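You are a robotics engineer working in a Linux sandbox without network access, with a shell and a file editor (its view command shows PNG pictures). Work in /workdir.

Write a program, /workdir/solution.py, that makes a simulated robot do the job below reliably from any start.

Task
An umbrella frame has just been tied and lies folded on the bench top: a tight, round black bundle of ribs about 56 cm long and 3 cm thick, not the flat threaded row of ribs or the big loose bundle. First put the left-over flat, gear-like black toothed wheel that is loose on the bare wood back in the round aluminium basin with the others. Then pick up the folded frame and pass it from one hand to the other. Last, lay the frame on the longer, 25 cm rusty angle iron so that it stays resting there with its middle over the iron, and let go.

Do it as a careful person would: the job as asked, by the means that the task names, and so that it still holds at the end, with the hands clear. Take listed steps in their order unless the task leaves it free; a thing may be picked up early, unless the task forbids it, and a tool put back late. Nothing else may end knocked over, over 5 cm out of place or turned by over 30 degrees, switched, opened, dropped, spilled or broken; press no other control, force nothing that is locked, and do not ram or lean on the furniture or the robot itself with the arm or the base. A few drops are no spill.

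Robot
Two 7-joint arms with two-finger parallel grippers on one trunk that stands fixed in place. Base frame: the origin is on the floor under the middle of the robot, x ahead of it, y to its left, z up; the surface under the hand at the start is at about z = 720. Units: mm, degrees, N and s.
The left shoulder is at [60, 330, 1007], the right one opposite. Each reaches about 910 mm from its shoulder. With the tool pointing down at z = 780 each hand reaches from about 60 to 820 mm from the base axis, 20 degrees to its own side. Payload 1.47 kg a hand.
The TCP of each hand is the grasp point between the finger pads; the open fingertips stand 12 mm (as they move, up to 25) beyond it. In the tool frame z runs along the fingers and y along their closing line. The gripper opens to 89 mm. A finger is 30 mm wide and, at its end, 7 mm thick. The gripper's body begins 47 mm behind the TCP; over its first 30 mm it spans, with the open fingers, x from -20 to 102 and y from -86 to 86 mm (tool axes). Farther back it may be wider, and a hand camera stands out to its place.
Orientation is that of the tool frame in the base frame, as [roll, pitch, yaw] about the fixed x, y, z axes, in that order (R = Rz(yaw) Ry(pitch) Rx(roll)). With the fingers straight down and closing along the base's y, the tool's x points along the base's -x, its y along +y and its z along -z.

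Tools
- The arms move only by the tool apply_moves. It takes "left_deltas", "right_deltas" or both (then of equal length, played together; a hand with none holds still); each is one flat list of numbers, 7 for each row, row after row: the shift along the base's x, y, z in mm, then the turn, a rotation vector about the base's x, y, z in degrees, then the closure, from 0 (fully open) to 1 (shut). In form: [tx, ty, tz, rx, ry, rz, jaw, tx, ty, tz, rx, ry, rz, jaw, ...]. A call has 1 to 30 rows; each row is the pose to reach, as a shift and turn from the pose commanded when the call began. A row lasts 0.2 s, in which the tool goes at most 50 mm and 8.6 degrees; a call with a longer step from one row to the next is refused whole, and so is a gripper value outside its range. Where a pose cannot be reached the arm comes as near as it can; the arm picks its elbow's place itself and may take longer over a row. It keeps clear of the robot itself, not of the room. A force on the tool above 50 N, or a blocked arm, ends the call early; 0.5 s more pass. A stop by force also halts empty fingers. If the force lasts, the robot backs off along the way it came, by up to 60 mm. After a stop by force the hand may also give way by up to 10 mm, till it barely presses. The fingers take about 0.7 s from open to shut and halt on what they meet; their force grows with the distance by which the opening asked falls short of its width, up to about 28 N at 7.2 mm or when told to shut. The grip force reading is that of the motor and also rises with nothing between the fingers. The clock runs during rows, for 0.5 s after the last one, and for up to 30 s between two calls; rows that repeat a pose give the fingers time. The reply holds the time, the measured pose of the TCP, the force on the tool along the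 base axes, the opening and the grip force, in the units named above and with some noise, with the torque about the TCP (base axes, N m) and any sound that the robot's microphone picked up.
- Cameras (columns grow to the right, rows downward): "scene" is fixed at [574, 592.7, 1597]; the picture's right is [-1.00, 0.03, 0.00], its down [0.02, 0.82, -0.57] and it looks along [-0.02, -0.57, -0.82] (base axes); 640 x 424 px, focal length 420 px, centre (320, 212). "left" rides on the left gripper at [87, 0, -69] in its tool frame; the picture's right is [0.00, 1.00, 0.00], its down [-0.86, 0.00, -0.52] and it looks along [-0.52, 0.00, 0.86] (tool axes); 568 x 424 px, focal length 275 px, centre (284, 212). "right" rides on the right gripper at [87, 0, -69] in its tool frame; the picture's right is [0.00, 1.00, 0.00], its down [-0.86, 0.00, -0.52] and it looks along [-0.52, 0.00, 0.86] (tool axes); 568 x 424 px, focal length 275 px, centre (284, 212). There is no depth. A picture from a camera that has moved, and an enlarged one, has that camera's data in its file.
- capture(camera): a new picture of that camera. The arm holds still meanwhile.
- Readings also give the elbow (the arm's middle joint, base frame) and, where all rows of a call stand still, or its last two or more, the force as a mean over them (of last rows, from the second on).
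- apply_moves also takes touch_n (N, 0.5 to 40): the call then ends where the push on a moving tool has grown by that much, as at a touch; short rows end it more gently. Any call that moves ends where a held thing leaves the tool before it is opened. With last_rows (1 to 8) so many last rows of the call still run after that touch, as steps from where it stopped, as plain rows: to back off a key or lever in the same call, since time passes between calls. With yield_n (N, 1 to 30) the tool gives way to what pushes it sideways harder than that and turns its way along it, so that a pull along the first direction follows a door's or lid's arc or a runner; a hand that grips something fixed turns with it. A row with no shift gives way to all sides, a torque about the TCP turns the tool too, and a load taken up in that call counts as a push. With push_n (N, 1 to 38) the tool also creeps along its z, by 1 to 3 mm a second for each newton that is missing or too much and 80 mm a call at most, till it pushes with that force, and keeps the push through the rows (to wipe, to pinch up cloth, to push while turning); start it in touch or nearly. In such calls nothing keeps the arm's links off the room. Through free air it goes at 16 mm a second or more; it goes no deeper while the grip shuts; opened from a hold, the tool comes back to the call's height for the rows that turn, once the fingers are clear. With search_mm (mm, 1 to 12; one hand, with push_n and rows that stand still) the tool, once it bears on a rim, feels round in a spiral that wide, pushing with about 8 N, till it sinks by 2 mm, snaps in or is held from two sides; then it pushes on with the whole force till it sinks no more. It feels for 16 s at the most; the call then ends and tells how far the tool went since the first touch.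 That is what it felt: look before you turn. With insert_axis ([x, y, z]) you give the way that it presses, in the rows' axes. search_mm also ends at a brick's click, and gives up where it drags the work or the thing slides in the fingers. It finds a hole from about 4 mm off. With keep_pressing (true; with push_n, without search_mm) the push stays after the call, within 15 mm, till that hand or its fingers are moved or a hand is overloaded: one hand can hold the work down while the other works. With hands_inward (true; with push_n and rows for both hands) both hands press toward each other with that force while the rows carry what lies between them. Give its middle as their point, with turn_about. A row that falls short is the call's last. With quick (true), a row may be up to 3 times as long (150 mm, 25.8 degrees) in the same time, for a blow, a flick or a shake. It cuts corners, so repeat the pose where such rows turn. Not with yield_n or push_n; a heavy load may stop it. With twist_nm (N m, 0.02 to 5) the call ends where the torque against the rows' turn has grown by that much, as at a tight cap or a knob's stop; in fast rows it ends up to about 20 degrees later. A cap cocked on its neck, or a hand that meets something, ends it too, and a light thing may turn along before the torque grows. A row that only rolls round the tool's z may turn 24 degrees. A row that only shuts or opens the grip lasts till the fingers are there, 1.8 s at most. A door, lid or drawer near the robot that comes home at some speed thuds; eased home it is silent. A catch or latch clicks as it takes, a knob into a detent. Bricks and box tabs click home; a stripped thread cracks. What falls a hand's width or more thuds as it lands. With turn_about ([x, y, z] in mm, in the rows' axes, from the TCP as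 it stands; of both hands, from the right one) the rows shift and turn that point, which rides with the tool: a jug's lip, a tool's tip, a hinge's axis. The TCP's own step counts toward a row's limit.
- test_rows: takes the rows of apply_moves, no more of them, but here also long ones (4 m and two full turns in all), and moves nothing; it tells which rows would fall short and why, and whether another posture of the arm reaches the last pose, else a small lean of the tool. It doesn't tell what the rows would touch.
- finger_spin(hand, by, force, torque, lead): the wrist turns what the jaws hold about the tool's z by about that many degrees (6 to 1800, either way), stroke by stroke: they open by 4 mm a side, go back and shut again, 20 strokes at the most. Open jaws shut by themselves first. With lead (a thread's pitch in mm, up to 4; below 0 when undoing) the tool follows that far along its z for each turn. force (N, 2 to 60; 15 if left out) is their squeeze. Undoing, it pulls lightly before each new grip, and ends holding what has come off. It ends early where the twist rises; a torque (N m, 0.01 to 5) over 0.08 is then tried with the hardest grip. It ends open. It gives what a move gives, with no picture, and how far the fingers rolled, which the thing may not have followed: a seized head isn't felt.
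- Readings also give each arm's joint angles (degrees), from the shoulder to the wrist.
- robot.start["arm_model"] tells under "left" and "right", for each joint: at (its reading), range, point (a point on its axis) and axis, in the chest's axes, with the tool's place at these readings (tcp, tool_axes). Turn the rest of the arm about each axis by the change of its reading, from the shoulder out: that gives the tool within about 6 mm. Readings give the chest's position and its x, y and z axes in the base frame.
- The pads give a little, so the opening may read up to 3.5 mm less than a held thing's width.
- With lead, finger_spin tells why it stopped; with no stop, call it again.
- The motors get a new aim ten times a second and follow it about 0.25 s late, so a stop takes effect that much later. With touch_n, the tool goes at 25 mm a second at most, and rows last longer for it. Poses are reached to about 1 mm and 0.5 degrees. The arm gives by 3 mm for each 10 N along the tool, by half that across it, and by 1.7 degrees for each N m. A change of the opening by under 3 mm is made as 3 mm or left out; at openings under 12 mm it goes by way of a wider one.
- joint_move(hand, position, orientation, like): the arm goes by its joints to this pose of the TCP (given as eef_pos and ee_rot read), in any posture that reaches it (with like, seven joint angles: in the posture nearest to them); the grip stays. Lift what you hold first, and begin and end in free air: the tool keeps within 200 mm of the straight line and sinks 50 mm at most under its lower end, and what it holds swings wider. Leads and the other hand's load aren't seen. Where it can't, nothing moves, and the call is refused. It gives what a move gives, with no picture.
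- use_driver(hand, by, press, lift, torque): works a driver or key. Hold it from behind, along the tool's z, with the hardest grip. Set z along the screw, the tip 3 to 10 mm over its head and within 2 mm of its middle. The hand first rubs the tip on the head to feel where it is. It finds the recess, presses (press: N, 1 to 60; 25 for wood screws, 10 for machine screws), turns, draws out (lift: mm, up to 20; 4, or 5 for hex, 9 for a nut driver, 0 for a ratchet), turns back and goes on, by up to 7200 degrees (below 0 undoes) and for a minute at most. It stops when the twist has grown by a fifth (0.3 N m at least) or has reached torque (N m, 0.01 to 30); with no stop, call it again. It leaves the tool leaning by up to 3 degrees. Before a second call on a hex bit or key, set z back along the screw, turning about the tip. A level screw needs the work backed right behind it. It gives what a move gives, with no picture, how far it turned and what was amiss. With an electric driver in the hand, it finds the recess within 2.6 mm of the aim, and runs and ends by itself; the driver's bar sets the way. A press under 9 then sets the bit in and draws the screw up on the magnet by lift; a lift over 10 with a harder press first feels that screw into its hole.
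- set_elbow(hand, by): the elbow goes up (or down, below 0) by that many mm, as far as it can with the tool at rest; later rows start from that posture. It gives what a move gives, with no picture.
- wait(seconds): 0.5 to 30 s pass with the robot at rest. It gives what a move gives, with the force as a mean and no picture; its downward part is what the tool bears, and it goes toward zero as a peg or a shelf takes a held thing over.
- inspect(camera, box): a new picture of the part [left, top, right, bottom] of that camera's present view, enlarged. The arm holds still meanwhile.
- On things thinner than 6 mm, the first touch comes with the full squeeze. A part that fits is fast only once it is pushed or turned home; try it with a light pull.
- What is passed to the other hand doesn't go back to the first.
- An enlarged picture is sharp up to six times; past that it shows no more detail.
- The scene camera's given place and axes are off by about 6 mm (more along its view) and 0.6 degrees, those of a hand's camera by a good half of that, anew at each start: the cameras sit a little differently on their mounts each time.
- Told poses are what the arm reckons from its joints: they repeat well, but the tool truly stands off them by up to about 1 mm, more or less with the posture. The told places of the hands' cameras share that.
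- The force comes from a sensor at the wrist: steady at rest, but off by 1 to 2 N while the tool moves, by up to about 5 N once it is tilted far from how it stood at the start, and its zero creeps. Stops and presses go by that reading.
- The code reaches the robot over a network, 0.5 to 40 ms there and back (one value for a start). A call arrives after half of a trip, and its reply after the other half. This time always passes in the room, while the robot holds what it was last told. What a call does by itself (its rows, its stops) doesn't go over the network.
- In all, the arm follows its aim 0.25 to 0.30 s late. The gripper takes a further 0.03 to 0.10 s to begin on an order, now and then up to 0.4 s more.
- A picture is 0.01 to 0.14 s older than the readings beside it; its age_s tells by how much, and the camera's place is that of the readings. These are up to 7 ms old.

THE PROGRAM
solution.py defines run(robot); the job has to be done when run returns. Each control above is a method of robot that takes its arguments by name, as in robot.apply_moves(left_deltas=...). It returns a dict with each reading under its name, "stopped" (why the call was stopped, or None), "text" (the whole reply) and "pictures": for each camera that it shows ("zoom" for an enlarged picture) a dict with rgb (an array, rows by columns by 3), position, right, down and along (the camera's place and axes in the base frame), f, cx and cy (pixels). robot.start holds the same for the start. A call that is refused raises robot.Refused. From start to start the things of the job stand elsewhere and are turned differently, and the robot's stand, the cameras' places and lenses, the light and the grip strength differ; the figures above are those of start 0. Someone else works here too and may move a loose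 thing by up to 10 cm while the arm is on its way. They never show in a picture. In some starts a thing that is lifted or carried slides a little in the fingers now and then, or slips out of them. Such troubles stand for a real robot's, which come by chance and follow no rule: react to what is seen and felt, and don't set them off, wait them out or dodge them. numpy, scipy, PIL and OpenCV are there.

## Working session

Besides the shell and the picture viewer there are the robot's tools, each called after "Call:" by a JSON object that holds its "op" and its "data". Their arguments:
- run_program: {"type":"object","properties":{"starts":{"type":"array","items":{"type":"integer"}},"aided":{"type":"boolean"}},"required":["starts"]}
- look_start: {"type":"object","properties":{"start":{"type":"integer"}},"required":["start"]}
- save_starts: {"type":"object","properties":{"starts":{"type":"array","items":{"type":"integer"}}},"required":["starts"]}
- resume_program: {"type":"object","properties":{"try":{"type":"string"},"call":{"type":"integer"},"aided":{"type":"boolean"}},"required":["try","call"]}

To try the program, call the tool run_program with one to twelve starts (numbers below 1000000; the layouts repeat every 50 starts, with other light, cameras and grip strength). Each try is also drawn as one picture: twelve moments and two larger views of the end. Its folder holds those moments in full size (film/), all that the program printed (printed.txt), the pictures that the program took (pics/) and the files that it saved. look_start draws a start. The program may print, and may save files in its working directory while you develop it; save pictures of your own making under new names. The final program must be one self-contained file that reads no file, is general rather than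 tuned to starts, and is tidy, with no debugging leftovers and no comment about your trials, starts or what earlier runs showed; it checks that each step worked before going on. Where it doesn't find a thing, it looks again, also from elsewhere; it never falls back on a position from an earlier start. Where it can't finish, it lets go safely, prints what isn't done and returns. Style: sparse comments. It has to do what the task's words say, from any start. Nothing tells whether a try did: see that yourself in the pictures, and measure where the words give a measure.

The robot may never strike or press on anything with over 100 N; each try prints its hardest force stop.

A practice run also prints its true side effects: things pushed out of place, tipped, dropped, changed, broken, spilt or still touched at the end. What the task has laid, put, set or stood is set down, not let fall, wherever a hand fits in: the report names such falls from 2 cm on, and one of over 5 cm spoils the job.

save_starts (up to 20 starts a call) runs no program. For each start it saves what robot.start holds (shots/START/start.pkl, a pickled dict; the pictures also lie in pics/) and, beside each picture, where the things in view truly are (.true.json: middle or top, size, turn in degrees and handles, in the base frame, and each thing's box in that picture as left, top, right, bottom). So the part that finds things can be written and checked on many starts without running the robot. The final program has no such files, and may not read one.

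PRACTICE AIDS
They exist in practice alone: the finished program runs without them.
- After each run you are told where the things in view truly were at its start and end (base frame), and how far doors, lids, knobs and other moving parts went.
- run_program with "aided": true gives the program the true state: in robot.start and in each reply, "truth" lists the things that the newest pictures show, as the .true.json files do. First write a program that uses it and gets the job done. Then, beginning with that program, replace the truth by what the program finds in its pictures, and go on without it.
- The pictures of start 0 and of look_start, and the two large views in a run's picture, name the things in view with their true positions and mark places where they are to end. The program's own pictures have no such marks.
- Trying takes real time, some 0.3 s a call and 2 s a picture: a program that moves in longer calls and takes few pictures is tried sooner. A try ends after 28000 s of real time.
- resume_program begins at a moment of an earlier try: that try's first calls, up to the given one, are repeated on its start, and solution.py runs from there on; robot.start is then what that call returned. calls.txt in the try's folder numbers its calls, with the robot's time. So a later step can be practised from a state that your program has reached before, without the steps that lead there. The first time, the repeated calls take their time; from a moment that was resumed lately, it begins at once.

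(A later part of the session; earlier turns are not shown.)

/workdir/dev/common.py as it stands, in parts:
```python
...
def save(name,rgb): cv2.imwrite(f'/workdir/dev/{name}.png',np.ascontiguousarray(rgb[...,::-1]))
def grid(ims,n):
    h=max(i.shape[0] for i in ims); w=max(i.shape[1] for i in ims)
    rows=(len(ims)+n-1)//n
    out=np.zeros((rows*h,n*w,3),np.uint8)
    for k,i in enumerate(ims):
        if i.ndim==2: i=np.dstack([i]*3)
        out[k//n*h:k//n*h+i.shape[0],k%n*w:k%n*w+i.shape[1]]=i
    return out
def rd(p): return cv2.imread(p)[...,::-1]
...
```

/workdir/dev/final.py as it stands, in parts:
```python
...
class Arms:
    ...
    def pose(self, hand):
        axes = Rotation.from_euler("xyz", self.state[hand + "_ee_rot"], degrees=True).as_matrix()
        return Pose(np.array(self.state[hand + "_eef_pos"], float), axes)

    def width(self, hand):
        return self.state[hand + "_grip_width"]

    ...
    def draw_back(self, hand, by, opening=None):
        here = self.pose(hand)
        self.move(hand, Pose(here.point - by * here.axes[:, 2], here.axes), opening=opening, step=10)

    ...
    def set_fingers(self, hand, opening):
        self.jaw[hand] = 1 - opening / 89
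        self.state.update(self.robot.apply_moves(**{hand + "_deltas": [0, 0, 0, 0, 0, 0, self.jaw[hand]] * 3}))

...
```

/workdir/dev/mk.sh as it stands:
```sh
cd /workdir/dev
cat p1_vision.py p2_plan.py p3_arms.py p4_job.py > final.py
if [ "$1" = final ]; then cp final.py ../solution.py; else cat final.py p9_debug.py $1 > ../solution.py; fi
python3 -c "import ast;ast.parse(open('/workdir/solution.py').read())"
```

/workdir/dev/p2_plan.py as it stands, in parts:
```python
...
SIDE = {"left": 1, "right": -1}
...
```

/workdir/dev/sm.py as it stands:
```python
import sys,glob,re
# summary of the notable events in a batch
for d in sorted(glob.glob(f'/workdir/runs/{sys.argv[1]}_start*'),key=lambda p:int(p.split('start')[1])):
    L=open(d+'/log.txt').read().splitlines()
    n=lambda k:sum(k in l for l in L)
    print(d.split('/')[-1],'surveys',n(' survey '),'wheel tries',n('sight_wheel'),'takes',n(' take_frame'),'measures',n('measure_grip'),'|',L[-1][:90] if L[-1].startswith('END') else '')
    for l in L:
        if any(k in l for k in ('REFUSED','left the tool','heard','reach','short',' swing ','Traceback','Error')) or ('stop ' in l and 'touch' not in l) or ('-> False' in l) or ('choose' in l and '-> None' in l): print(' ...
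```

Call:
{"op": "run_program", "data": {"starts": [58,11,12,14,15,16,17,18], "aided": true}}

```text
start 58: the program ran to its end; ended at 125 s after 75 calls; force stops 0; side effects: none; picture: runs/023_start58/film.png
truly, at the start (base frame, mm): fallen notch middle [822.0, 105.0, 726.0], turned -81.0 degrees; aluminium basin middle [650.0, 298.0, 750.0], turned -90.0 degrees; folded umbrella frame middle [490.0, -120.0, 733.0], turned -90.0 degrees; angle iron rest middle [642.0, -208.0, 734.0], turned 36.0 degrees; threaded umbrella rib middle [387.0, 222.0, 722.0], turned 95.0 degrees; threaded umbrella rib middle [382.0, 221.0, 722.0], turned 95.0 degrees; threaded umbrella rib middle [377.0, 221.0, 722.0], turned 95.0 degrees; threaded umbrella rib middle [372.0, 221.0, 722.0], turned 95.0 degrees; threaded umbrella rib middle [368.0, 220.0, 722.0], turned 95.0 degrees; threaded umbrella rib middle [363.0, 220.0, 722.0], turned 95.0 degrees; threaded umbrella rib middle [358.0, 219.0, 722.0], turned 95.0 degrees; threaded umbrella rib middle [353.0, 219.0, 722.0], turned 95.0 degrees; yellow long-shanked nippers middle [475.0, 376.0, 725.0], turned -107.0 degrees; handle of the yellow long-shanked nippers middle [445.0, 381.0, 725.0], turned to 15.0 degrees (shut 0.0, open 15.0); stretcher middle [375.0, 365.0, 724.0], turned to -0.0 degrees (shut 0.0, open 165.0); stretcher middle [370.0, 365.0, 724.0], turned to -0.0 degrees (shut 0.0, open 165.0)
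truly, at the end (base frame, mm): fallen notch middle [576.0, 298.0, 784.0], turned -46.0 degrees; aluminium basin middle [650.0, 298.0, 750.0], turned -90.0 degrees; folded umbrella frame middle [640.0, -203.0, 760.0], turned -59.0 degrees; angle iron rest middle [642.0, -208.0, 734.0], turned 36.0 degrees; threaded umbrella rib middle [363.0, 220.0, 722.0], turned 95.0 degrees; yellow long-shanked nippers middle [475.0, 376.0, 725.0], turned -107.0 degrees; threaded umbrella rib middle [358.0, 219.0, 722.0], turned 95.0 degrees; threaded umbrella rib middle [353.0, 219.0, 722.0], turned 95.0 degrees; handle of the yellow long-shanked nippers middle [445.0, 381.0, 725.0], turned to 15.0 degrees (shut 0.0, open 15.0)
truly, parts that move: handle of the yellow long-shanked nippers turns from 0 (shut) to 15 (open) degrees: 15 at the start, 15 to 15 on the way, 15 at the end; stretcher turns from 0 (shut) to 165 (open) degrees: -0 at the start, -0 to -0 on the way, -0 at the end; stretcher turns from 0 (shut) to 165 (open) degrees: -0 at the start, -0 to -0 on the way, -0 at the end; stretcher turns from 0 (shut) to 165 (open) degrees: -0 at the start, -0 to -0 on the way, -0 at the end; stretcher turns from 0 (shut) to 165 (open) degrees: -0 at the start, -0 to -0 on the way, -0 at the end; stretcher turns from 0 (shut) to 165 (open) degrees: -0 at the start, -0 to -0 on the way, -0 at the end; spare end of the tie wire of the set turns from -130 (shut) to 130 (open) degrees: 0 at the start, 0 to 0 on the way, -0 at the end; spare end of the tie wire of the set turns from -130 (shut) to 130 (open) degrees: 0 at the start, 0 to 0 on the way, 0 at the end
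END across 5.2 along 1.3 z 760 skew -5 tilt 6 wheel r 74 z 784

start 11: the program ran to its end; ended at 235 s after 132 calls; force stops 0; side effects: none; picture: runs/023_start11/film.png
truly, at the start (base frame, mm): fallen notch middle [606.0, -145.0, 726.0], turned -120.0 degrees; aluminium basin middle [650.0, 248.0, 750.0], turned -90.0 degrees; folded umbrella frame middle [490.0, -170.0, 733.0], turned -90.0 degrees; angle iron rest middle [740.0, -438.0, 734.0], turned 46.0 degrees; threaded umbrella rib middle [387.0, 172.0, 722.0], turned 95.0 degrees; threaded umbrella rib middle [382.0, 171.0, 722.0], turned 95.0 degrees; threaded umbrella rib middle [377.0, 171.0, 722.0], turned 95.0 degrees; threaded umbrella rib middle [372.0, 171.0, 722.0], turned 95.0 degrees; threaded umbrella rib middle [368.0, 170.0, 722.0], turned 95.0 degrees; threaded umbrella rib middle [363.0, 170.0, 722.0], turned 95.0 degrees; threaded umbrella rib middle [358.0, 169.0, 722.0], turned 95.0 degrees; threaded umbrella rib middle [353.0, 169.0, 722.0], turned 95.0 degrees; yellow long-shanked nippers middle [475.0, 326.0, 725.0], turned -107.0 degrees; stretcher middle [375.0, 315.0, 724.0], turned to -0.0 degrees (shut 0.0, open 165.0); stretcher middle [370.0, 315.0, 724.0], turned to -0.0 degrees (shut 0.0, open 165.0); handle of the yellow long-shanked nippers middle [445.0, 331.0, 725.0], turned to 15.0 degrees (shut 0.0, open 15.0)
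truly, at the end (base frame, mm): fallen notch middle [490.0, -170.0, 752.0], turned -179.0 degrees; aluminium basin middle [650.0, 248.0, 750.0], turned -90.0 degrees; folded umbrella frame middle [490.0, -170.0, 733.0], turned -90.0 degrees; angle iron rest middle [740.0, -438.0, 734.0], turned 46.0 degrees; stretcher middle [375.0, 315.0, 724.0], turned to -0.0 degrees (shut 0.0, open 165.0); stretcher middle [370.0, 315.0, 724.0], turned to -0.0 degrees (shut 0.0, open 165.0); stretcher middle [365.0, 315.0, 724.0], turned to -0.0 degrees (shut 0.0, open 165.0); handle of the yellow long-shanked nippers middle [445.0, 331.0, 725.0], turned to 15.0 degrees (shut 0.0, open 15.0); stretcher middle [360.0, 314.0, 724.0], turned to -0.0 degrees (shut 0.0, open 165.0); stretcher middle [355.0, 314.0, 724.0], turned to -0.0 degrees (shut 0.0, open 165.0); stretcher middle [350.0, 313.0, 724.0], turned to -0.0 degrees (shut 0.0, open 165.0); stretcher middle [346.0, 313.0, 724.0], turned to -0.0 degrees (shut 0.0, open 165.0); stretcher middle [341.0, 313.0, 724.0], turned to -0.0 degrees (shut 0.0, open 165.0); yellow long-shanked nippers middle [475.0, 326.0, 725.0], turned -107.0 degrees; clear rivet box middle [474.0, 464.0, 732.0], turned -98.0 degrees; threaded umbrella rib middle [387.0, 172.0, 722.0], turned 95.0 degrees
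truly, parts that move: stretcher turns from 0 (shut) to 165 (open) degrees: -0 at the start, -0 to -0 on the way, -0 at the end; stretcher turns from 0 (shut) to 165 (open) degrees: -0 at the start, -0 to -0 on the way, -0 at the end; handle of the yellow long-shanked nippers turns from 0 (shut) to 15 (open) degrees: 15 at the start, 15 to 15 on the way, 15 at the end; stretcher turns from 0 (shut) to 165 (open) degrees: -0 at the start, -0 to -0 on the way, -0 at the end; stretcher turns from 0 (shut) to 165 (open) degrees: -0 at the start, -0 to -0 on the way, -0 at the end; stretcher turns from 0 (shut) to 165 (open) degrees: -0 at the start, -0 to -0 on the way, -0 at the end; stretcher turns from 0 (shut) to 165 (open) degrees: -0 at the start, -0 to -0 on the way, -0 at the end; stretcher turns from 0 (shut) to 165 (open) degrees: -0 at the start, -0 to -0 on the way, -0 at the end
Stopped (no loose wheel or no basin in sight): the wheel is not in the basin; the frame is not passed over; the frame is not on the iron.
END across 366.0 along 19.1 z 733 skew -46 tilt 0 wheel r 448 z 752

start 12: the program ran to its end; ended at 106 s after 74 calls; force stops 0; side effects: something was spilt; picture: runs/023_start12/film.png
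truly, at the start (base frame, mm): fallen notch middle [592.0, -71.0, 726.0], turned -102.0 degrees; aluminium basin middle [600.0, 248.0, 750.0], turned -90.0 degrees; folded umbrella frame middle [440.0, -170.0, 733.0], turned -90.0 degrees; angle iron rest middle [758.0, -141.0, 734.0], turned -99.0 degrees; threaded umbrella rib middle [337.0, 172.0, 722.0], turned 95.0 degrees; threaded umbrella rib middle [332.0, 171.0, 722.0], turned 95.0 degrees; threaded umbrella rib middle [327.0, 171.0, 722.0], turned 95.0 degrees; threaded umbrella rib middle [322.0, 171.0, 722.0], turned 95.0 degrees; threaded umbrella rib middle [318.0, 170.0, 722.0], turned 95.0 degrees; threaded umbrella rib middle [313.0, 170.0, 722.0], turned 95.0 degrees; threaded umbrella rib middle [308.0, 169.0, 722.0], turned 95.0 degrees; threaded umbrella rib middle [303.0, 169.0, 722.0], turned 95.0 degrees; yellow long-shanked nippers middle [425.0, 326.0, 725.0], turned -107.0 degrees; handle of the yellow long-shanked nippers middle [395.0, 331.0, 725.0], turned to 15.0 degrees (shut 0.0, open 15.0); stretcher middle [325.0, 315.0, 724.0], turned to -0.0 degrees (shut 0.0, open 165.0); stretcher middle [320.0, 315.0, 724.0], turned to -0.0 degrees (shut 0.0, open 165.0)
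truly, at the end (base frame, mm): fallen notch middle [494.0, 292.0, 777.0], turned -149.0 degrees; aluminium basin middle [600.0, 248.0, 750.0], turned -90.0 degrees; folded umbrella frame middle [440.0, -170.0, 733.0], turned -90.0 degrees; angle iron rest middle [758.0, -141.0, 734.0], turned -99.0 degrees; handle of the yellow long-shanked nippers middle [395.0, 331.0, 725.0], turned to 15.0 degrees (shut 0.0, open 15.0); yellow long-shanked nippers middle [425.0, 326.0, 725.0], turned -107.0 degrees; stretcher middle [325.0, 315.0, 724.0], turned to -0.0 degrees (shut 0.0, open 165.0); stretcher middle [320.0, 315.0, 724.0], turned to -0.0 degrees (shut 0.0, open 165.0); stretcher middle [315.0, 315.0, 724.0], turned to -0.0 degrees (shut 0.0, open 165.0); stretcher middle [310.0, 314.0, 724.0], turned to -0.0 degrees (shut 0.0, open 165.0); stretcher middle [305.0, 314.0, 724.0], turned to -0.0 degrees (shut 0.0, open 165.0); stretcher middle [300.0, 313.0, 724.0], turned to -0.0 degrees (shut 0.0, open 165.0); stretcher middle [296.0, 313.0, 724.0], turned to -0.0 degrees (shut 0.0, open 165.0); stretcher middle [291.0, 313.0, 724.0], turned to -0.0 degrees (shut 0.0, open 165.0); clear rivet box middle [424.0, 464.0, 732.0], turned -98.0 degrees; threaded umbrella rib middle [337.0, 172.0, 722.0], turned 95.0 degrees
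truly, parts that move: handle of the yellow long-shanked nippers turns from 0 (shut) to 15 (open) degrees: 15 at the start, 15 to 15 on the way, 15 at the end; stretcher turns from 0 (shut) to 165 (open) degrees: -0 at the start, -0 to -0 on the way, -0 at the end; stretcher turns from 0 (shut) to 165 (open) degrees: -0 at the start, -0 to -0 on the way, -0 at the end; stretcher turns from 0 (shut) to 165 (open) degrees: -0 at the start, -0 to -0 on the way, -0 at the end; stretcher turns from 0 (shut) to 165 (open) degrees: -0 at the start, -0 to -0 on the way, -0 at the end; stretcher turns from 0 (shut) to 165 (open) degrees: -0 at the start, -0 to -0 on the way, -0 at the end; parts scale tare button slides from 0 (shut) to 2 (open) mm: -0 at the start, -0 to -0 on the way, -0 at the end; stretcher turns from 0 (shut) to 165 (open) degrees: -0 at the start, -0 to -0 on the way, -0 at the end
Stopped (no loose wheel or no basin in sight): the wheel is not in the basin; the frame is not passed over; the frame is not on the iron.
END across -309.5 along 78.4 z 733 skew -81 tilt 0 wheel r 115 z 777

start 14: the program ran to its end; ended at 127 s after 75 calls; force stops 0; side effects: none; picture: runs/023_start14/film.png
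truly, at the start (base frame, mm): fallen notch middle [784.0, -40.0, 726.0], turned 144.0 degrees; aluminium basin middle [650.0, 198.0, 750.0], turned -90.0 degrees; folded umbrella frame middle [490.0, -220.0, 733.0], turned -90.0 degrees; angle iron rest middle [660.0, -165.0, 734.0], turned -24.0 degrees; threaded umbrella rib middle [387.0, 122.0, 722.0], turned 95.0 degrees; threaded umbrella rib middle [382.0, 121.0, 722.0], turned 95.0 degrees; threaded umbrella rib middle [377.0, 121.0, 722.0], turned 95.0 degrees; threaded umbrella rib middle [372.0, 121.0, 722.0], turned 95.0 degrees; threaded umbrella rib middle [368.0, 120.0, 722.0], turned 95.0 degrees; threaded umbrella rib middle [363.0, 120.0, 722.0], turned 95.0 degrees; threaded umbrella rib middle [358.0, 119.0, 722.0], turned 95.0 degrees; threaded umbrella rib middle [353.0, 119.0, 722.0], turned 95.0 degrees; yellow long-shanked nippers middle [475.0, 276.0, 725.0], turned -107.0 degrees; handle of the yellow long-shanked nippers middle [445.0, 281.0, 725.0], turned to 15.0 degrees (shut 0.0, open 15.0); stretcher middle [375.0, 265.0, 724.0], turned to -0.0 degrees (shut 0.0, open 165.0); stretcher middle [370.0, 265.0, 724.0], turned to -0.0 degrees (shut 0.0, open 165.0)
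truly, at the end (base frame, mm): fallen notch middle [663.0, 101.0, 779.0], turned 163.0 degrees; aluminium basin middle [650.0, 198.0, 750.0], turned -90.0 degrees; folded umbrella frame middle [655.0, -170.0, 760.0], turned -119.0 degrees; angle iron rest middle [660.0, -165.0, 734.0], turned -24.0 degrees; yellow long-shanked nippers middle [475.0, 276.0, 725.0], turned -107.0 degrees; handle of the yellow long-shanked nippers middle [445.0, 281.0, 725.0], turned to 15.0 degrees (shut 0.0, open 15.0); threaded umbrella rib middle [387.0, 122.0, 722.0], turned 95.0 degrees; threaded umbrella rib middle [382.0, 121.0, 722.0], turned 95.0 degrees; threaded umbrella rib middle [377.0, 121.0, 722.0], turned 95.0 degrees; threaded umbrella rib middle [372.0, 121.0, 722.0], turned 95.0 degrees; threaded umbrella rib middle [368.0, 120.0, 722.0], turned 95.0 degrees; threaded umbrella rib middle [363.0, 120.0, 722.0], turned 95.0 degrees; threaded umbrella rib middle [358.0, 119.0, 722.0], turned 95.0 degrees; threaded umbrella rib middle [353.0, 119.0, 722.0], turned 95.0 degrees; clear rivet box middle [474.0, 414.0, 732.0], turned -98.0 degrees
truly, parts that move: handle of the yellow long-shanked nippers turns from 0 (shut) to 15 (open) degrees: 15 at the start, 15 to 15 on the way, 15 at the end; stretcher turns from 0 (shut) to 165 (open) degrees: -0 at the start, -0 to -0 on the way, -0 at the end; stretcher turns from 0 (shut) to 165 (open) degrees: -0 at the start, -0 to -0 on the way, -0 at the end; stretcher turns from 0 (shut) to 165 (open) degrees: -0 at the start, -0 to -0 on the way, -0 at the end; stretcher turns from 0 (shut) to 165 (open) degrees: -0 at the start, -0 to -0 on the way, -0 at the end; stretcher turns from 0 (shut) to 165 (open) degrees: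 -0 at the start, -0 to -0 on the way, -0 at the end; stretcher turns from 0 (shut) to 165 (open) degrees: -0 at the start, -0 to -0 on the way, -0 at the end; stretcher turns from 0 (shut) to 165 (open) degrees: -0 at the start, -0 to -0 on the way, -0 at the end
END across -6.6 along -2.5 z 760 skew -5 tilt 6 wheel r 98 z 779

start 15: the program ran to its end; ended at 123 s after 75 calls; force stops 0; side effects: none; picture: runs/023_start15/film.png
truly, at the start (base frame, mm): fallen notch middle [403.0, 189.0, 726.0], turned -51.0 degrees; aluminium basin middle [600.0, 298.0, 750.0], turned -90.0 degrees; folded umbrella frame middle [440.0, -120.0, 733.0], turned -90.0 degrees; angle iron rest middle [663.0, -308.0, 734.0], turned 155.0 degrees; threaded umbrella rib middle [337.0, 222.0, 722.0], turned 95.0 degrees; threaded umbrella rib middle [332.0, 221.0, 722.0], turned 95.0 degrees; threaded umbrella rib middle [327.0, 221.0, 722.0], turned 95.0 degrees; threaded umbrella rib middle [322.0, 221.0, 722.0], turned 95.0 degrees; threaded umbrella rib middle [318.0, 220.0, 722.0], turned 95.0 degrees; threaded umbrella rib middle [313.0, 220.0, 722.0], turned 95.0 degrees; threaded umbrella rib middle [308.0, 219.0, 722.0], turned 95.0 degrees; threaded umbrella rib middle [303.0, 219.0, 722.0], turned 95.0 degrees; yellow long-shanked nippers middle [425.0, 376.0, 725.0], turned -107.0 degrees; handle of the yellow long-shanked nippers middle [395.0, 381.0, 725.0], turned to 15.0 degrees (shut 0.0, open 15.0); stretcher middle [325.0, 365.0, 724.0], turned to -0.0 degrees (shut 0.0, open 165.0); stretcher middle [320.0, 365.0, 724.0], turned to -0.0 degrees (shut 0.0, open 165.0)
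truly, at the end (base frame, mm): fallen notch middle [523.0, 289.0, 777.0], turned -18.0 degrees; aluminium basin middle [600.0, 298.0, 750.0], turned -90.0 degrees; folded umbrella frame middle [664.0, -311.0, 761.0], turned -109.0 degrees; angle iron rest middle [663.0, -308.0, 734.0], turned 155.0 degrees; threaded umbrella rib middle [337.0, 222.0, 722.0], turned 95.0 degrees; yellow long-shanked nippers middle [425.0, 376.0, 725.0], turned -107.0 degrees; threaded umbrella rib middle [332.0, 221.0, 722.0], turned 95.0 degrees; threaded umbrella rib middle [327.0, 221.0, 722.0], turned 95.0 degrees; threaded umbrella rib middle [322.0, 221.0, 722.0], turned 95.0 degrees; threaded umbrella rib middle [318.0, 220.0, 722.0], turned 95.0 degrees; threaded umbrella rib middle [313.0, 220.0, 722.0], turned 95.0 degrees; threaded umbrella rib middle [308.0, 219.0, 722.0], turned 95.0 degrees; threaded umbrella rib middle [303.0, 219.0, 722.0], turned 95.0 degrees; handle of the yellow long-shanked nippers middle [395.0, 381.0, 725.0], turned to 15.0 degrees (shut 0.0, open 15.0)
truly, parts that move: handle of the yellow long-shanked nippers turns from 0 (shut) to 15 (open) degrees: 15 at the start, 15 to 15 on the way, 15 at the end; stretcher turns from 0 (shut) to 165 (open) degrees: -0 at the start, -0 to -0 on the way, -0 at the end; stretcher turns from 0 (shut) to 165 (open) degrees: -0 at the start, -0 to -0 on the way, -0 at the end; stretcher turns from 0 (shut) to 165 (open) degrees: -0 at the start, -0 to -0 on the way, -0 at the end; stretcher turns from 0 (shut) to 165 (open) degrees: -0 at the start, -0 to -0 on the way, -0 at the end; spare end of the tie wire of the set turns from -130 (shut) to 130 (open) degrees: 0 at the start, 0 to 0 on the way, 0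 at the end; spare end of the tie wire of the set turns from -130 (shut) to 130 (open) degrees: 0 at the start, 0 to 0 on the way, 0 at the end; spare end of the tie wire of the set turns from -130 (shut) to 130 (open) degrees: 0 at the start, 0 to 0 on the way, 0 at the end
END across 2.3 along -2.2 z 761 skew 6 tilt 6 wheel r 78 z 777

start 16: the program ran to its end; ended at 122 s after 76 calls; force stops 0; side effects: none; picture: runs/023_start16/film.png
truly, at the start (base frame, mm): fallen notch middle [562.0, -140.0, 726.0], turned 79.0 degrees; aluminium basin middle [600.0, 298.0, 750.0], turned -90.0 degrees; folded umbrella frame middle [445.0, -162.0, 733.0], turned -91.0 degrees; angle iron rest middle [679.0, -130.0, 734.0], turned 60.0 degrees; threaded umbrella rib middle [337.0, 222.0, 722.0], turned 95.0 degrees; threaded umbrella rib middle [332.0, 222.0, 722.0], turned 95.0 degrees; threaded umbrella rib middle [327.0, 221.0, 722.0], turned 95.0 degrees; threaded umbrella rib middle [322.0, 221.0, 722.0], turned 95.0 degrees; threaded umbrella rib middle [317.0, 220.0, 722.0], turned 95.0 degrees; threaded umbrella rib middle [313.0, 220.0, 722.0], turned 95.0 degrees; threaded umbrella rib middle [308.0, 219.0, 722.0], turned 95.0 degrees; threaded umbrella rib middle [303.0, 219.0, 722.0], turned 95.0 degrees; yellow long-shanked nippers middle [425.0, 376.0, 725.0], turned -107.0 degrees; handle of the yellow long-shanked nippers middle [394.0, 381.0, 725.0], turned to 15.0 degrees (shut 0.0, open 15.0); stretcher middle [325.0, 366.0, 724.0], turned to -0.0 degrees (shut 0.0, open 165.0); stretcher middle [320.0, 365.0, 724.0], turned to -0.0 degrees (shut 0.0, open 165.0)
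truly, at the end (base frame, mm): fallen notch middle [514.0, 291.0, 774.0], turned 38.0 degrees; aluminium basin middle [600.0, 298.0, 750.0], turned -90.0 degrees; folded umbrella frame middle [626.0, -199.0, 760.0], turned -35.0 degrees; angle iron rest middle [637.0, -208.0, 734.0], turned 60.0 degrees; handle of the yellow long-shanked nippers middle [394.0, 381.0, 725.0], turned to 15.0 degrees (shut 0.0, open 15.0)
truly, parts that move: handle of the yellow long-shanked nippers turns from 0 (shut) to 15 (open) degrees: 15 at the start, 15 to 15 on the way, 15 at the end; stretcher turns from 0 (shut) to 165 (open) degrees: -0 at the start, -0 to -0 on the way, -0 at the end; stretcher turns from 0 (shut) to 165 (open) degrees: -0 at the start, -0 to -0 on the way, -0 at the end; stretcher turns from 0 (shut) to 165 (open) degrees: -0 at the start, -0 to -0 on the way, -0 at the end; stretcher turns from 0 (shut) to 165 (open) degrees: -0 at the start, -0 to -0 on the way, -0 at the end; stretcher turns from 0 (shut) to 165 (open) degrees: -0 at the start, -0 to -0 on the way, -0 at the end; spare end of the tie wire of the set turns from -130 (shut) to 130 (open) degrees: -0 at the start, -0 to -0 on the way, 0 at the end; spare end of the tie wire of the set turns from -130 (shut) to 130 (open) degrees: 0 at the start, 0 to 0 on the way, -0 at the end
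END across 14.0 along 2.3 z 760 skew -5 tilt 6 wheel r 86 z 774

start 17: the program ran to its end; ended at 124 s after 75 calls; force stops 0; side effects: none; picture: runs/023_start17/film.png
truly, at the start (base frame, mm): fallen notch middle [524.0, -232.0, 726.0], turned 117.0 degrees; aluminium basin middle [550.0, 198.0, 750.0], turned -90.0 degrees; folded umbrella frame middle [390.0, -220.0, 733.0], turned -90.0 degrees; angle iron rest middle [549.0, -395.0, 734.0], turned -109.0 degrees; threaded umbrella rib middle [287.0, 122.0, 722.0], turned 95.0 degrees; threaded umbrella rib middle [282.0, 121.0, 722.0], turned 95.0 degrees; threaded umbrella rib middle [277.0, 121.0, 722.0], turned 95.0 degrees; threaded umbrella rib middle [272.0, 121.0, 722.0], turned 95.0 degrees; threaded umbrella rib middle [268.0, 120.0, 722.0], turned 95.0 degrees; threaded umbrella rib middle [263.0, 120.0, 722.0], turned 95.0 degrees; threaded umbrella rib middle [258.0, 119.0, 722.0], turned 95.0 degrees; threaded umbrella rib middle [253.0, 119.0, 722.0], turned 95.0 degrees; yellow long-shanked nippers middle [375.0, 276.0, 725.0], turned -107.0 degrees; handle of the yellow long-shanked nippers middle [345.0, 281.0, 725.0], turned to 15.0 degrees (shut 0.0, open 15.0); stretcher middle [275.0, 265.0, 724.0], turned to -0.0 degrees (shut 0.0, open 165.0); stretcher middle [270.0, 265.0, 724.0], turned to -0.0 degrees (shut 0.0, open 165.0)
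truly, at the end (base frame, mm): fallen notch middle [473.0, 192.0, 778.0], turned 112.0 degrees; aluminium basin middle [550.0, 198.0, 750.0], turned -90.0 degrees; folded umbrella frame middle [539.0, -388.0, 760.0], turned -24.0 degrees; angle iron rest middle [549.0, -395.0, 734.0], turned -109.0 degrees; microfibre cloth middle [882.0, -332.0, 723.0], its own corners [[783.0, -229.0, 725.0], [778.0, -426.0, 723.0], [976.0, -432.0, 723.0], [981.0, -235.0, 724.0]], 100% lying open; grey-green phone middle [705.0, 435.0, 738.0], turned -79.0 degrees; threaded umbrella rib middle [287.0, 122.0, 722.0], turned 95.0 degrees
truly, parts that move: handle of the yellow long-shanked nippers turns from 0 (shut) to 15 (open) degrees: 15 at the start, 15 to 15 on the way, 15 at the end; stretcher turns from 0 (shut) to 165 (open) degrees: -0 at the start, -0 to -0 on the way, -0 at the end; stretcher turns from 0 (shut) to 165 (open) degrees: -0 at the start, -0 to -0 on the way, -0 at the end; stretcher turns from 0 (shut) to 165 (open) degrees: -0 at the start, -0 to -0 on the way, -0 at the end; stretcher turns from 0 (shut) to 165 (open) degrees: -0 at the start, -0 to -0 on the way, -0 at the end; stretcher turns from 0 (shut) to 165 (open) degrees: -0 at the start, -0 to -0 on the way, -0 at the end; stretcher turns from 0 (shut) to 165 (open) degrees: -0 at the start, -0 to -0 on the way, -0 at the end; spare end of the tie wire of the set turns from -130 (shut) to 130 (open) degrees: 0 at the start, 0 to 0 on the way, 0 at the end
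END across -11.7 along -3.4 z 760 skew -5 tilt 6 wheel r 77 z 778

start 18: the program ran to its end; ended at 132 s after 82 calls; force stops 0; side effects: none; picture: runs/023_start18/film.png
truly, at the start (base frame, mm): fallen notch middle [384.0, 63.0, 726.0], turned 153.0 degrees; aluminium basin middle [600.0, 298.0, 750.0], turned -90.0 degrees; folded umbrella frame middle [440.0, -120.0, 733.0], turned -90.0 degrees; angle iron rest middle [622.0, -209.0, 734.0], turned -107.0 degrees; yellow long-shanked nippers middle [425.0, 376.0, 725.0], turned -107.0 degrees; handle of the yellow long-shanked nippers middle [395.0, 381.0, 725.0], turned to 15.0 degrees (shut 0.0, open 15.0); threaded umbrella rib middle [337.0, 222.0, 722.0], turned 95.0 degrees; threaded umbrella rib middle [332.0, 221.0, 722.0], turned 95.0 degrees; threaded umbrella rib middle [327.0, 221.0, 722.0], turned 95.0 degrees; stretcher middle [325.0, 365.0, 724.0], turned to -0.0 degrees (shut 0.0, open 165.0); threaded umbrella rib middle [322.0, 221.0, 722.0], turned 95.0 degrees; stretcher middle [320.0, 365.0, 724.0], turned to -0.0 degrees (shut 0.0, open 165.0); threaded umbrella rib middle [318.0, 220.0, 722.0], turned 95.0 degrees; stretcher middle [315.0, 365.0, 724.0], turned to -0.0 degrees (shut 0.0, open 165.0); stretcher middle [310.0, 364.0, 724.0], turned to -0.0 degrees (shut 0.0, open 165.0); threaded umbrella rib middle [313.0, 220.0, 722.0], turned 95.0 degrees
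truly, at the end (base frame, mm): fallen notch middle [509.0, 286.0, 777.0], turned -128.0 degrees; aluminium basin middle [600.0, 298.0, 750.0], turned -90.0 degrees; folded umbrella frame middle [610.0, -201.0, 760.0], turned -21.0 degrees; angle iron rest middle [622.0, -209.0, 734.0], turned -107.0 degrees; threaded umbrella rib middle [337.0, 222.0, 722.0], turned 95.0 degrees; threaded umbrella rib middle [332.0, 221.0, 722.0], turned 95.0 degrees; threaded umbrella rib middle [327.0, 221.0, 722.0], turned 95.0 degrees; threaded umbrella rib middle [322.0, 221.0, 722.0], turned 95.0 degrees; threaded umbrella rib middle [318.0, 220.0, 722.0], turned 95.0 degrees; threaded umbrella rib middle [313.0, 220.0, 722.0], turned 95.0 degrees; threaded umbrella rib middle [308.0, 219.0, 722.0], turned 95.0 degrees; threaded umbrella rib middle [303.0, 219.0, 722.0], turned 95.0 degrees; handle of the yellow long-shanked nippers middle [395.0, 381.0, 725.0], turned to 15.0 degrees (shut 0.0, open 15.0)
truly, parts that move: handle of the yellow long-shanked nippers turns from 0 (shut) to 15 (open) degrees: 15 at the start, 15 to 15 on the way, 15 at the end; stretcher turns from 0 (shut) to 165 (open) degrees: -0 at the start, -0 to -0 on the way, -0 at the end; stretcher turns from 0 (shut) to 165 (open) degrees: -0 at the start, -0 to -0 on the way, -0 at the end; stretcher turns from 0 (shut) to 165 (open) degrees: -0 at the start, -0 to -0 on the way, -0 at the end; stretcher turns from 0 (shut) to 165 (open) degrees: -0 at the start, -0 to -0 on the way, -0 at the end; spare end of the tie wire of the set turns from -130 (shut) to 130 (open) degrees: 0 at the start, 0 to 0 on the way, 0 at the end; tie wire of the set turns from -130 (shut) to 130 (open) degrees: -0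 at the start, -0 to -0 on the way, -0 at the end; tie wire of the set turns from -130 (shut) to 130 (open) degrees: -0 at the start, -0 to -0 on the way, -0 at the end
END across -13.8 along -4.1 z 760 skew -4 tilt 6 wheel r 92 z 777
```

```bash
cd /workdir/dev; python3 sm.py 023; grep -h -B2 "set_fingers (.* 34)" ../runs/023*/log.txt | grep touch | cut -c1-150;  grep -h put_down ../runs/023*/log.txt
```

```text
023_start11 surveys 4 wheel tries 3 takes 0 measures 0 | END across 366.0 along 19.1 z 733 skew -46 tilt 0 wheel r 448 z 752
      #38 t66 set_wheel_down (left) -> False
      #76 t136 set_wheel_down (left) -> False
      #115 t207 set_wheel_down (left) -> False
      #132 t235 survey (fn) -> False (wheel None basin [648. 248. 780.] frame Rod([ 489.1 -168.9  732.4] y89.7 e0.0) iron Rod([ 740.5 -437.1  748. ] y45.7 e0.0) front 300.00)
023_start12 surveys 3 wheel tries 5 takes 0 measures 0 | END across -309.5 along 78.4 z 733 skew -81 tilt 0 wheel r 115 z 777
      #57 t84 sight_wheel (left) -> False (([429.2, 195.3, 726.5]), [494.0, 292.0, 777.0])
      #57 t84 take_wheel (left) -> False
      #74 t106 survey (fn) -> False (wheel None basin [596. 252. 780.] frame Rod([ 440.3 -167.8  733.3] y90.0 e-0.0) iron Rod([ 757.6 -143.5  748. ] y81.0 e0.0) front 252.00)
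023_start14 surveys 3 wheel tries 1 takes 1 measures 3 | END across -6.6 along -2.5 z 760 skew -5 tilt 6 wheel r 98 z 779
023_start15 surveys 3 wheel tries 1 takes 1 measures 3 | END across 2.3 along -2.2 z 761 skew 6 tilt 6 wheel r 78 z 777
023_start16 surveys 3 wheel tries 1 takes 1 measures 3 | END across 14.0 along 2.3 z 760 skew -5 tilt 6 wheel r 86 z 774
023_start17 surveys 3 wheel tries 1 takes 1 measures 3 | END across -11.7 along -3.4 z 760 skew -5 tilt 6 wheel r 77 z 778
023_start18 surveys 3 wheel tries 3 takes 1 measures 3 | END across -13.8 along -4.1 z 760 skew -4 tilt 6 wheel r 92 z 777
023_start58 surveys 3 wheel tries 1 takes 1 measures 3 | END across 5.2 along 1.3 z 760 skew -5 tilt 6 wheel r 74 z 784
   #34 stop touch [399.7, -170.4, 748.2] [320.9, -519.6, 1050.5] 24.1 88.7
   #72 stop touch [399.8, -169.8, 746.9] [320.0, -520.6, 1049.4] 23.5 88.7
   #111 stop touch [490.0, -171.0, 772.7] [320.1, -520.8, 1049.9] 24.1 88.7
   #24 stop touch [320.5, 519.2, 1049.8] [668.2, 109.0, 800.5] 88.7 23.6
   #24 stop touch [524.7, 293.2, 795.0] [319.5, -520.0, 1049.7] 23.7 88.8
   #23 stop touch [320.7, 520.1, 1049.8] [469.7, 192.7, 796.0] 88.9 24.2
   #30 stop touch [525.1, 292.3, 795.7] [319.8, -520.0, 1049.9] 23.6 88.8
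#38 t66 put_down (left) -> True [-276.1 -430.   799.3]
#76 t136 put_down (left) -> True [-276.5 -429.8  798.1]
#115 t207 put_down (left) -> True [ 282.  -106.8  824. ]
#36 t53 put_down (left 771.51) -> True [-68.6 -15.6 848. ]
#28 t44 put_down (right 770.58) -> True [  7.6 -90.2 849.7]
#28 t42 put_down (left 768.49) -> True [-75.7  -8.  845.2]
#28 t42 put_down (left 768.45) -> True [-75.5  -2.2 845.6]
#27 t41 put_down (right 768.06) -> True [-85.6  -4.  846. ]
#34 t47 put_down (left 768.48) -> True [-75.4  -3.6 846.2]
#28 t43 put_down (left 775.71) -> True [-65.6  -3.1 851.9]
```

```bash
cd /workdir/dev; cat ../runs/023_start11/log.txt | cut -c1-210 | head -32; echo; cat ../runs/023_start12/log.txt | cut -c1-210; echo;  grep -n "wheel" ../runs/023_start18/log.txt | cut -c1-150 | head -8
```

```text
#8 t8 survey (fn) -> True (wheel [ 604.7 -141.9  726.5] basin [648. 248. 780.] frame Rod([ 489.8 -168.3  732.5] y89.5 e-0.0) iron Rod([ 739.3 -437.7  748. ] y45.6 e0.0) front 304.00)
#9 t14 choose (left) -> (0.75 Pose([ 604.7 -141.9  748.3] [180.   8. 170.])) 
#11 t19 hover (left Pose([ 604.7 -141.9  793.3] [180.   8. 170.]) 46.00) -> True [  41.   58.    2.   59.   -8.   56. -144.]
#12 t19 sight_wheel (left) -> True (([ 607.3, -144.2,  726.5]), [606.0, -145.0, 726.0])
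#15 t24 set_fingers (left 0) -> None 24.1
#16 t25 take_wheel (left) -> True 
#17 t25 choose (left fn) -> (0.03 Pose([648.  248.  793.4] [ 180.    0. -160.])) 
#21 t30 choose (left fn) -> (0.09 Pose([676.  260.  793.4] [ 180.    0. -160.])) 
#25 t32 choose (left fn) -> (2.46 Pose([171.7 -10.2 793.4] [ 180.    0. -160.])) 
#30 t39 choose (left fn) -> (0.01 Pose([ 400.  -170.   746.4] [180.   0.  34.])) 
   #34 stop touch [399.7, -170.4, 748.2] [320.9, -519.6, 1050.5] 24.1 88.7
#35 t62 set_fingers (left 34) -> None 33.6
#38 t66 put_down (left) -> True [-276.1 -430.   799.3]
#38 t66 set_wheel_down (left) -> False 
#47 t79 survey (fn) -> True (wheel [ 400.9 -165.3  726.5] basin [648. 248. 780.] frame Rod([ 489.7 -168.6  732.5] y89.6 e0.0) iron Rod([ 739.6 -437.5  748. ] y45.5 e0.0) front 304.00)
#48 t84 choose (left) -> (0.00 Pose([ 400.9 -165.3  746.4] [180.   0. 180.])) 
#50 t89 hover (left Pose([ 400.9 -165.3  791.4] [180.   0. 180.]) 46.00) -> True [  54.   37.    2.   95.   -2.   48. -123.]
#51 t89 sight_wheel (left) -> True (([ 404.3, -166.9,  726.5]), [403.0, -168.0, 726.0])
#54 t93 set_fingers (left 0) -> None 23.5
#55 t94 take_wheel (left) -> True 
#56 t94 choose (left fn) -> (0.03 Pose([648.  248.  793.4] [ 180.    0. -160.])) 
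#60 t101 choose (left fn) -> (0.09 Pose([676.  260.  793.4] [ 180.    0. -160.])) 
#64 t103 choose (left fn) -> (1.96 Pose([185.1  -3.2 793.4] [ 180.    0. -160.])) 
#68 t110 choose (left fn) -> (0.01 Pose([ 400.  -170.   746.4] [180.   0.  34.])) 
   #72 stop touch [399.8, -169.8, 746.9] [320.0, -520.6, 1049.4] 23.5 88.7
#73 t133 set_fingers (left 34) -> None 33.6
#76 t136 put_down (left) -> True [-276.5 -429.8  798.1]
#76 t136 set_wheel_down (left) -> False 
#85 t149 survey (fn) -> True (wheel [ 398.  -167.5  726.5] basin [648. 248. 780.] frame Rod([ 490.1 -168.6  732.4] y89.6 e0.0) iron Rod([ 741.  -437.4  748. ] y45.4 e0.0) front 304.00)
#86 t154 choose (left) -> (0.02 Pose([ 398.  -167.5  746.4] [180.   0. 180.])) 
#88 t158 hover (left Pose([ 398.  -167.5  791.4] [180.   0. 180.]) 46.00) -> True [  54.   37.    2.   94.   -2.   48. -123.]
#89 t158 sight_wheel (left) -> True (([ 400.7, -169.2,  726.5]), [400.0, -170.0, 726.0])

#8 t8 survey (fn) -> True (wheel [591.9 -76.  726.5] basin [596. 252. 780.] frame Rod([ 439.8 -169.   733.3] y90.0 e-0.0) iron Rod([ 756.8 -144.7  748. ] y81.1 e0.0) front 256.00)
#9 t14 choose (left) -> (0.00 Pose([591.9 -76.  746.4] [180.   0. 180.])) 
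#11 t19 hover (left Pose([591.9 -76.  791.4] [180.   0. 180.]) 46.00) -> True [  36.   51.    1.   71.   -1.   58. -142.]
#12 t19 sight_wheel (left) -> True (([591.9, -66.6, 726.5]), [592.0, -71.0, 726.0])
#15 t24 set_fingers (left 0) -> None 0.0
#16 t26 choose (left) -> (0.00 Pose([591.9 -66.6 746.4] [180.   0. 180.])) 
#17 t27 hover (left Pose([591.9 -66.6 791.4] [180.   0. 180.]) 46.00) -> True [  36.   50.    0.   73.   -0.   57. -143.]
#18 t27 sight_wheel (left) -> True (([642. , -70.8, 726.5]), [642.0, -76.0, 726.0])
#18 t27 choose (left) -> (0.36 Pose([642.  -70.8 748.3] [180.   8. 180.])) 
#19 t29 hover (left Pose([642.  -70.8 793.3] [180.   8. 180.]) 46.00) -> True [  36.   54.   -1.   66.   -5.   54. -141.]
#20 t29 sight_wheel (left) -> True (([641.4, -71.3, 726.5]), [642.0, -76.0, 726.0])
#23 t34 set_fingers (left 0) -> None 23.6
#24 t35 take_wheel (left) -> True 
#25 t35 choose (left fn) -> (0.02 Pose([596.  252.  793.4] [ 180.    0. -160.])) 
#33 t49 set_fingers (left 34) -> None 33.4
#36 t53 put_down (left 771.51) -> True [-68.6 -15.6 848. ]
#36 t53 set_wheel_down (left) -> True 
#45 t63 survey (fn) -> True (wheel [431.8 197.7 726.5] basin [600. 256. 780.] frame Rod([ 439.6 -169.1  733.3] y90.2 e-0.0) iron Rod([ 756.8 -144.7  748. ] y81.0 e0.0) front 256.00)
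#46 t69 choose (left) -> (18.92 Pose([424.2 195.  746.4] [ 180.    0. -160.])) 
#48 t73 hover (left Pose([424.2 195.  791.4] [ 180.    0. -160.]) 46.00) -> True [  19.    4.    1.  146.   -0.   30. -139.]
#49 t73 sight_wheel (left) -> True (([429.2, 195.3, 726.5]), [467.0, 237.0, 780.0])
#52 t79 set_fingers (left 0) -> None 0.0
#53 t81 choose (left) -> (12.62 Pose([421.7 192.6 746.4] [ 180.    0. -160.])) 
#54 t82 hover (left Pose([421.7 192.6 791.4] [ 180.    0. -160.]) 46.00) -> True [  18.    4.    2.  146.   -0.   30. -139.]
#57 t84 sight_wheel (left) -> False (([429.2, 195.3, 726.5]), [494.0, 292.0, 777.0])
#57 t84 take_wheel (left) -> False 
#59 t87 set_fingers (left 89) -> None 88.9
#74 t106 survey (fn) -> False (wheel None basin [596. 252. 780.] frame Rod([ 440.3 -167.8  733.3] y90.0 e-0.0) iron Rod([ 757.6 -143.5  748. ] y81.0 e0.0) front 252.00)
END across -309.5 along 78.4 z 733 skew -81 tilt 0 wheel r 115 z 777

1:#8 t7 survey (fn) -> True (wheel [384.7  62.9 726.5] basin [600. 296. 780.] frame Rod([ 443.6 -121.2  733.1] y90.2 e0.0) iron Rod([ 626.3 -210.6  74
4:#12 t17 sight_wheel (left) -> True (([392.3,  23. , 726.5]), [394.0, 21.0, 727.0])
7:#16 t21 sight_wheel (left) -> True (([403.2,  -7. , 726.5]), [401.0, -7.0, 726.0])
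10:#18 t24 sight_wheel (left) -> True (([404.2,  -7.2, 726.5]), [401.0, -7.0, 726.0])
12:#22 t29 take_wheel (left) -> True 
17:#34 t47 set_wheel_down (left) -> True 
18:#43 t56 survey (fn) -> True (wheel None basin [600. 296. 780.] frame Rod([ 443.5 -121.3  733.1] y90.2 e0.0) iron Rod([ 626.  -210.9  748. ] y73.3 e
40:#82 t132 survey (fn) -> True (wheel None basin [600. 296. 780.] frame Rod([ 615.1 -203.4  759.7] y159.5 e-5.6) iron Rod([ 626.3 -210.6  748. ] y73.
```

```bash
cd /workdir/dev; ls ../runs/023_start12/pics/*.png | xargs -n1 basename | tr '\n' ' '; sed -n 24,50p ../runs/023_start12/calls.txt | tr '\n' ';'; ls ../runs/023_start12/film
```

```text
000_left.png 000_right.png 000_scene.png 003_left.png 004_right.png 008_left.png 009_right.png 014_left.png 022_left.png 024_left.png 033_left.png 034_scene.png 036_left.png 048_left.png 049_right.png 053_left.png 054_right.png 059_left.png 067_left.png 069_left.png 074_left.png 075_right.png 079_left.png 080_right.png 084_left.png 085_right.png 089_left.png 090_right.png 24 35.1 s apply_moves;25 35.2 s test_rows;26 39.6 s apply_moves;27 39.6 s capture;28 39.6 s capture;29 40.9 s apply_moves;30 40.9 s capture;31 42.8 s apply_moves;32 48.0 s apply_moves;33 49.4 s apply_moves;34 50.4 s apply_moves;35 51.4 s apply_moves;36 53.0 s apply_moves;37 54.1 s apply_moves;38 55.7 s joint_move;39 58.0 s joint_move;40 58.0 s capture;41 58.1 s capture;42 60.3 s joint_move;43 62.9 s joint_move;44 62.9 s capture;45 63.0 s capture;46 68.7 s joint_move;47 71.5 s joint_move;48 72.9 s apply_moves;49 73.0 s capture;50 74.1 s apply_moves;00_0s.png
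01_14s.png
02_20s.png
03_32s.png
04_40s.png
05_48s.png
06_60s.png
07_69s.png
08_79s.png
09_92s.png
10_98s.png
11_106s.png
```

```bash
cd /workdir/dev; python3 - <<'E'
from common import *
g=lambda i:(255*(i/255.)**.65).astype(np.uint8)
d='../runs/023_start12/pics/'
save('g0',grid([g(rd(d+n+'_left.png')) for n in ('036','048','053','059')],2))
E
```

```text
(no output)
```

View /workdir/dev/g0.png

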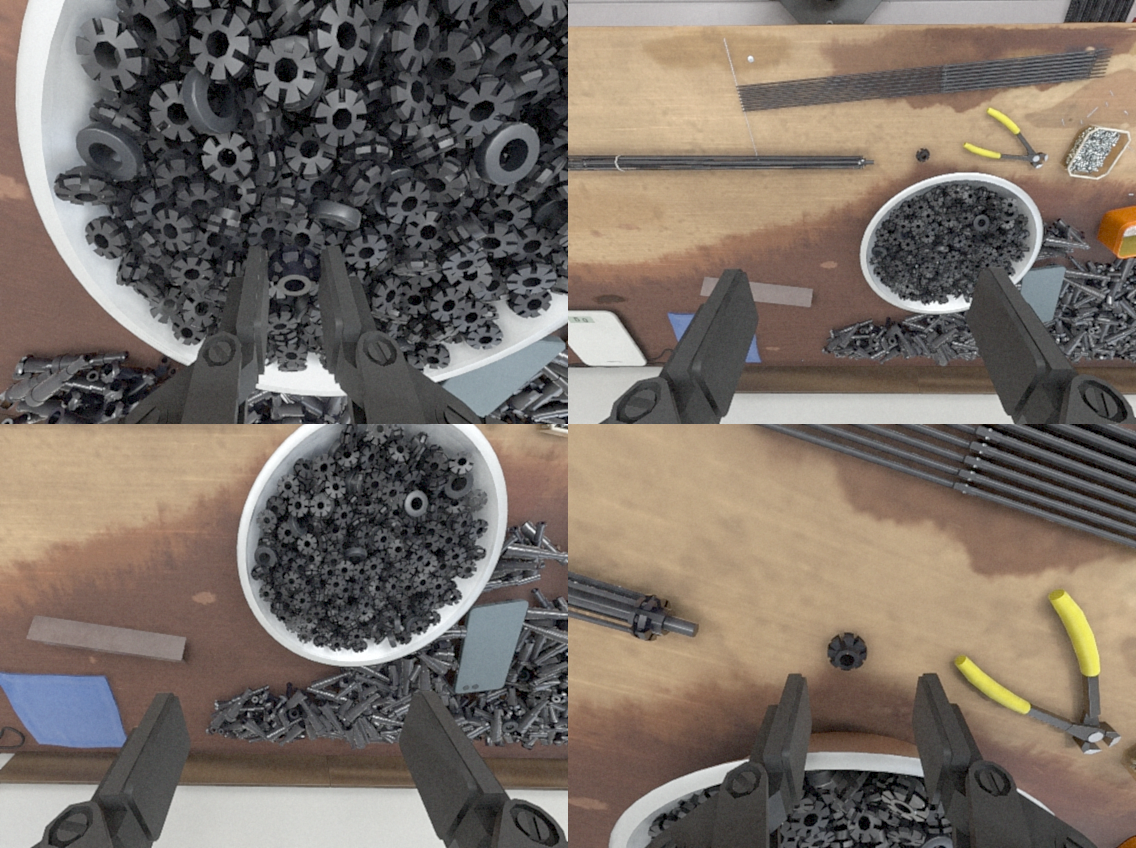

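```bash
cd /workdir/dev; cat > e_rel.py <<'E'
def _run(robot):
    arms = Arms(robot)
    h = min(SIDE, key=arms.width); arms.jaw[h] = 1
    def shot():
        r = robot.capture(camera=h); t = [t for t in r['truth'] if t['name'] == 'fallen notch']
        print(arms.pose(h).point, arms.width(h), arms.state[h + '_wrist_force'], t and (t[0]['centre'], t[0]['tilt']))
    shot()
    arms.set_fingers(h, 34); shot()
    for rise, opening in ((7, 34), (8, 50), (36, 89)):
        arms.draw_back(h, rise, opening); shot()
    arms.draw_back(h, 40); shot()
E
sh mk.sh e_rel.py
```

```text
(no output)
```

Call:
{"op": "resume_program", "data": {"try": "023_start12", "call": 32, "aided": true}}

```text
start 12: the program ran to its end; ended at 55 s after 11 calls; force stops 0; side effects: something was spilt; picture: runs/024_start12/film.png
truly, at the start (base frame, mm): fallen notch middle [592.0, -71.0, 726.0], turned -102.0 degrees; aluminium basin middle [600.0, 248.0, 750.0], turned -90.0 degrees; folded umbrella frame middle [440.0, -170.0, 733.0], turned -90.0 degrees; angle iron rest middle [758.0, -141.0, 734.0], turned -99.0 degrees; threaded umbrella rib middle [337.0, 172.0, 722.0], turned 95.0 degrees; threaded umbrella rib middle [332.0, 171.0, 722.0], turned 95.0 degrees; threaded umbrella rib middle [327.0, 171.0, 722.0], turned 95.0 degrees; threaded umbrella rib middle [322.0, 171.0, 722.0], turned 95.0 degrees; threaded umbrella rib middle [318.0, 170.0, 722.0], turned 95.0 degrees; threaded umbrella rib middle [313.0, 170.0, 722.0], turned 95.0 degrees; threaded umbrella rib middle [308.0, 169.0, 722.0], turned 95.0 degrees; threaded umbrella rib middle [303.0, 169.0, 722.0], turned 95.0 degrees; yellow long-shanked nippers middle [425.0, 326.0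, 725.0], turned -107.0 degrees; handle of the yellow long-shanked nippers middle [395.0, 331.0, 725.0], turned to 15.0 degrees (shut 0.0, open 15.0); stretcher middle [325.0, 315.0, 724.0], turned to -0.0 degrees (shut 0.0, open 165.0); stretcher middle [320.0, 315.0, 724.0], turned to -0.0 degrees (shut 0.0, open 165.0)
truly, at the end (base frame, mm): fallen notch middle [471.0, 235.0, 779.0], turned -110.0 degrees; aluminium basin middle [600.0, 248.0, 750.0], turned -90.0 degrees; folded umbrella frame middle [440.0, -170.0, 733.0], turned -90.0 degrees; angle iron rest middle [758.0, -141.0, 734.0], turned -99.0 degrees; yellow long-shanked nippers middle [425.0, 326.0, 725.0], turned -107.0 degrees; handle of the yellow long-shanked nippers middle [395.0, 331.0, 725.0], turned to 15.0 degrees (shut 0.0, open 15.0); threaded umbrella rib middle [337.0, 172.0, 722.0], turned 95.0 degrees; threaded umbrella rib middle [332.0, 171.0, 722.0], turned 95.0 degrees; threaded umbrella rib middle [327.0, 171.0, 722.0], turned 95.0 degrees; stretcher middle [325.0, 315.0, 724.0], turned to -0.0 degrees (shut 0.0, open 165.0); threaded umbrella rib middle [322.0, 171.0, 722.0], turned 95.0 degrees; stretcher middle [320.0, 315.0, 724.0], turned to -0.0 degrees (shut 0.0, open 165.0); threaded umbrella rib middle [318.0, 170.0, 722.0], turned 95.0 degrees; stretcher middle [315.0, 315.0, 724.0], turned to -0.0 degrees (shut 0.0, open 165.0); threaded umbrella rib middle [313.0, 170.0, 722.0], turned 95.0 degrees; stretcher middle [310.0, 314.0, 724.0], turned to -0.0 degrees (shut 0.0, open 165.0)
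truly, parts that move: handle of the yellow long-shanked nippers turns from 0 (shut) to 15 (open) degrees: 15 at the start, 15 to 15 on the way, 15 at the end; stretcher turns from 0 (shut) to 165 (open) degrees: -0 at the start, -0 to -0 on the way, -0 at the end; stretcher turns from 0 (shut) to 165 (open) degrees: -0 at the start, -0 to -0 on the way, -0 at the end; stretcher turns from 0 (shut) to 165 (open) degrees: -0 at the start, -0 to -0 on the way, -0 at the end; stretcher turns from 0 (shut) to 165 (open) degrees: -0 at the start, -0 to -0 on the way, -0 at the end; stretcher turns from 0 (shut) to 165 (open) degrees: -0 at the start, -0 to -0 on the way, -0 at the end
[527.9 236.2 796.7] 23.6 [-0.2, 0.0, 0.6] ([526.0, 236.0, 775.0], 7)
[527.9 236.2 796.8] 33.4 [-0.5, -0.5, 0.4] ([504.0, 232.0, 837.0], 0)
[527.6 236.5 803.7] 33.4 [0.2, -0.3, 0.6] ([471.0, 235.0, 779.0], 166)
[527.7 236.3 811.6] 49.8 [-0.4, -0.5, 0.0] ([471.0, 235.0, 779.0], 166)
[527.8 236.  848.2] 88.9 [0.0, -0.8, 0.1] ([471.0, 235.0, 779.0], 166)
[527.5 236.  887.8] 88.9 [0.2, -0.3, 0.4] ([471.0, 235.0, 779.0], 166)
END across -309.5 along 78.4 z 733 skew -81 tilt 0 wheel r 130 z 779
```

```bash
cd /workdir/dev; python3 - <<'E'
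from common import *
g=lambda i:(255*(i/255.)**.6).astype(np.uint8)
save('g0',grid([g(rd(p)) for p in sorted(glob.glob('../runs/024_start12/pics/*left.png'))[-6:]],3))
E
```

```text
(no output)
```

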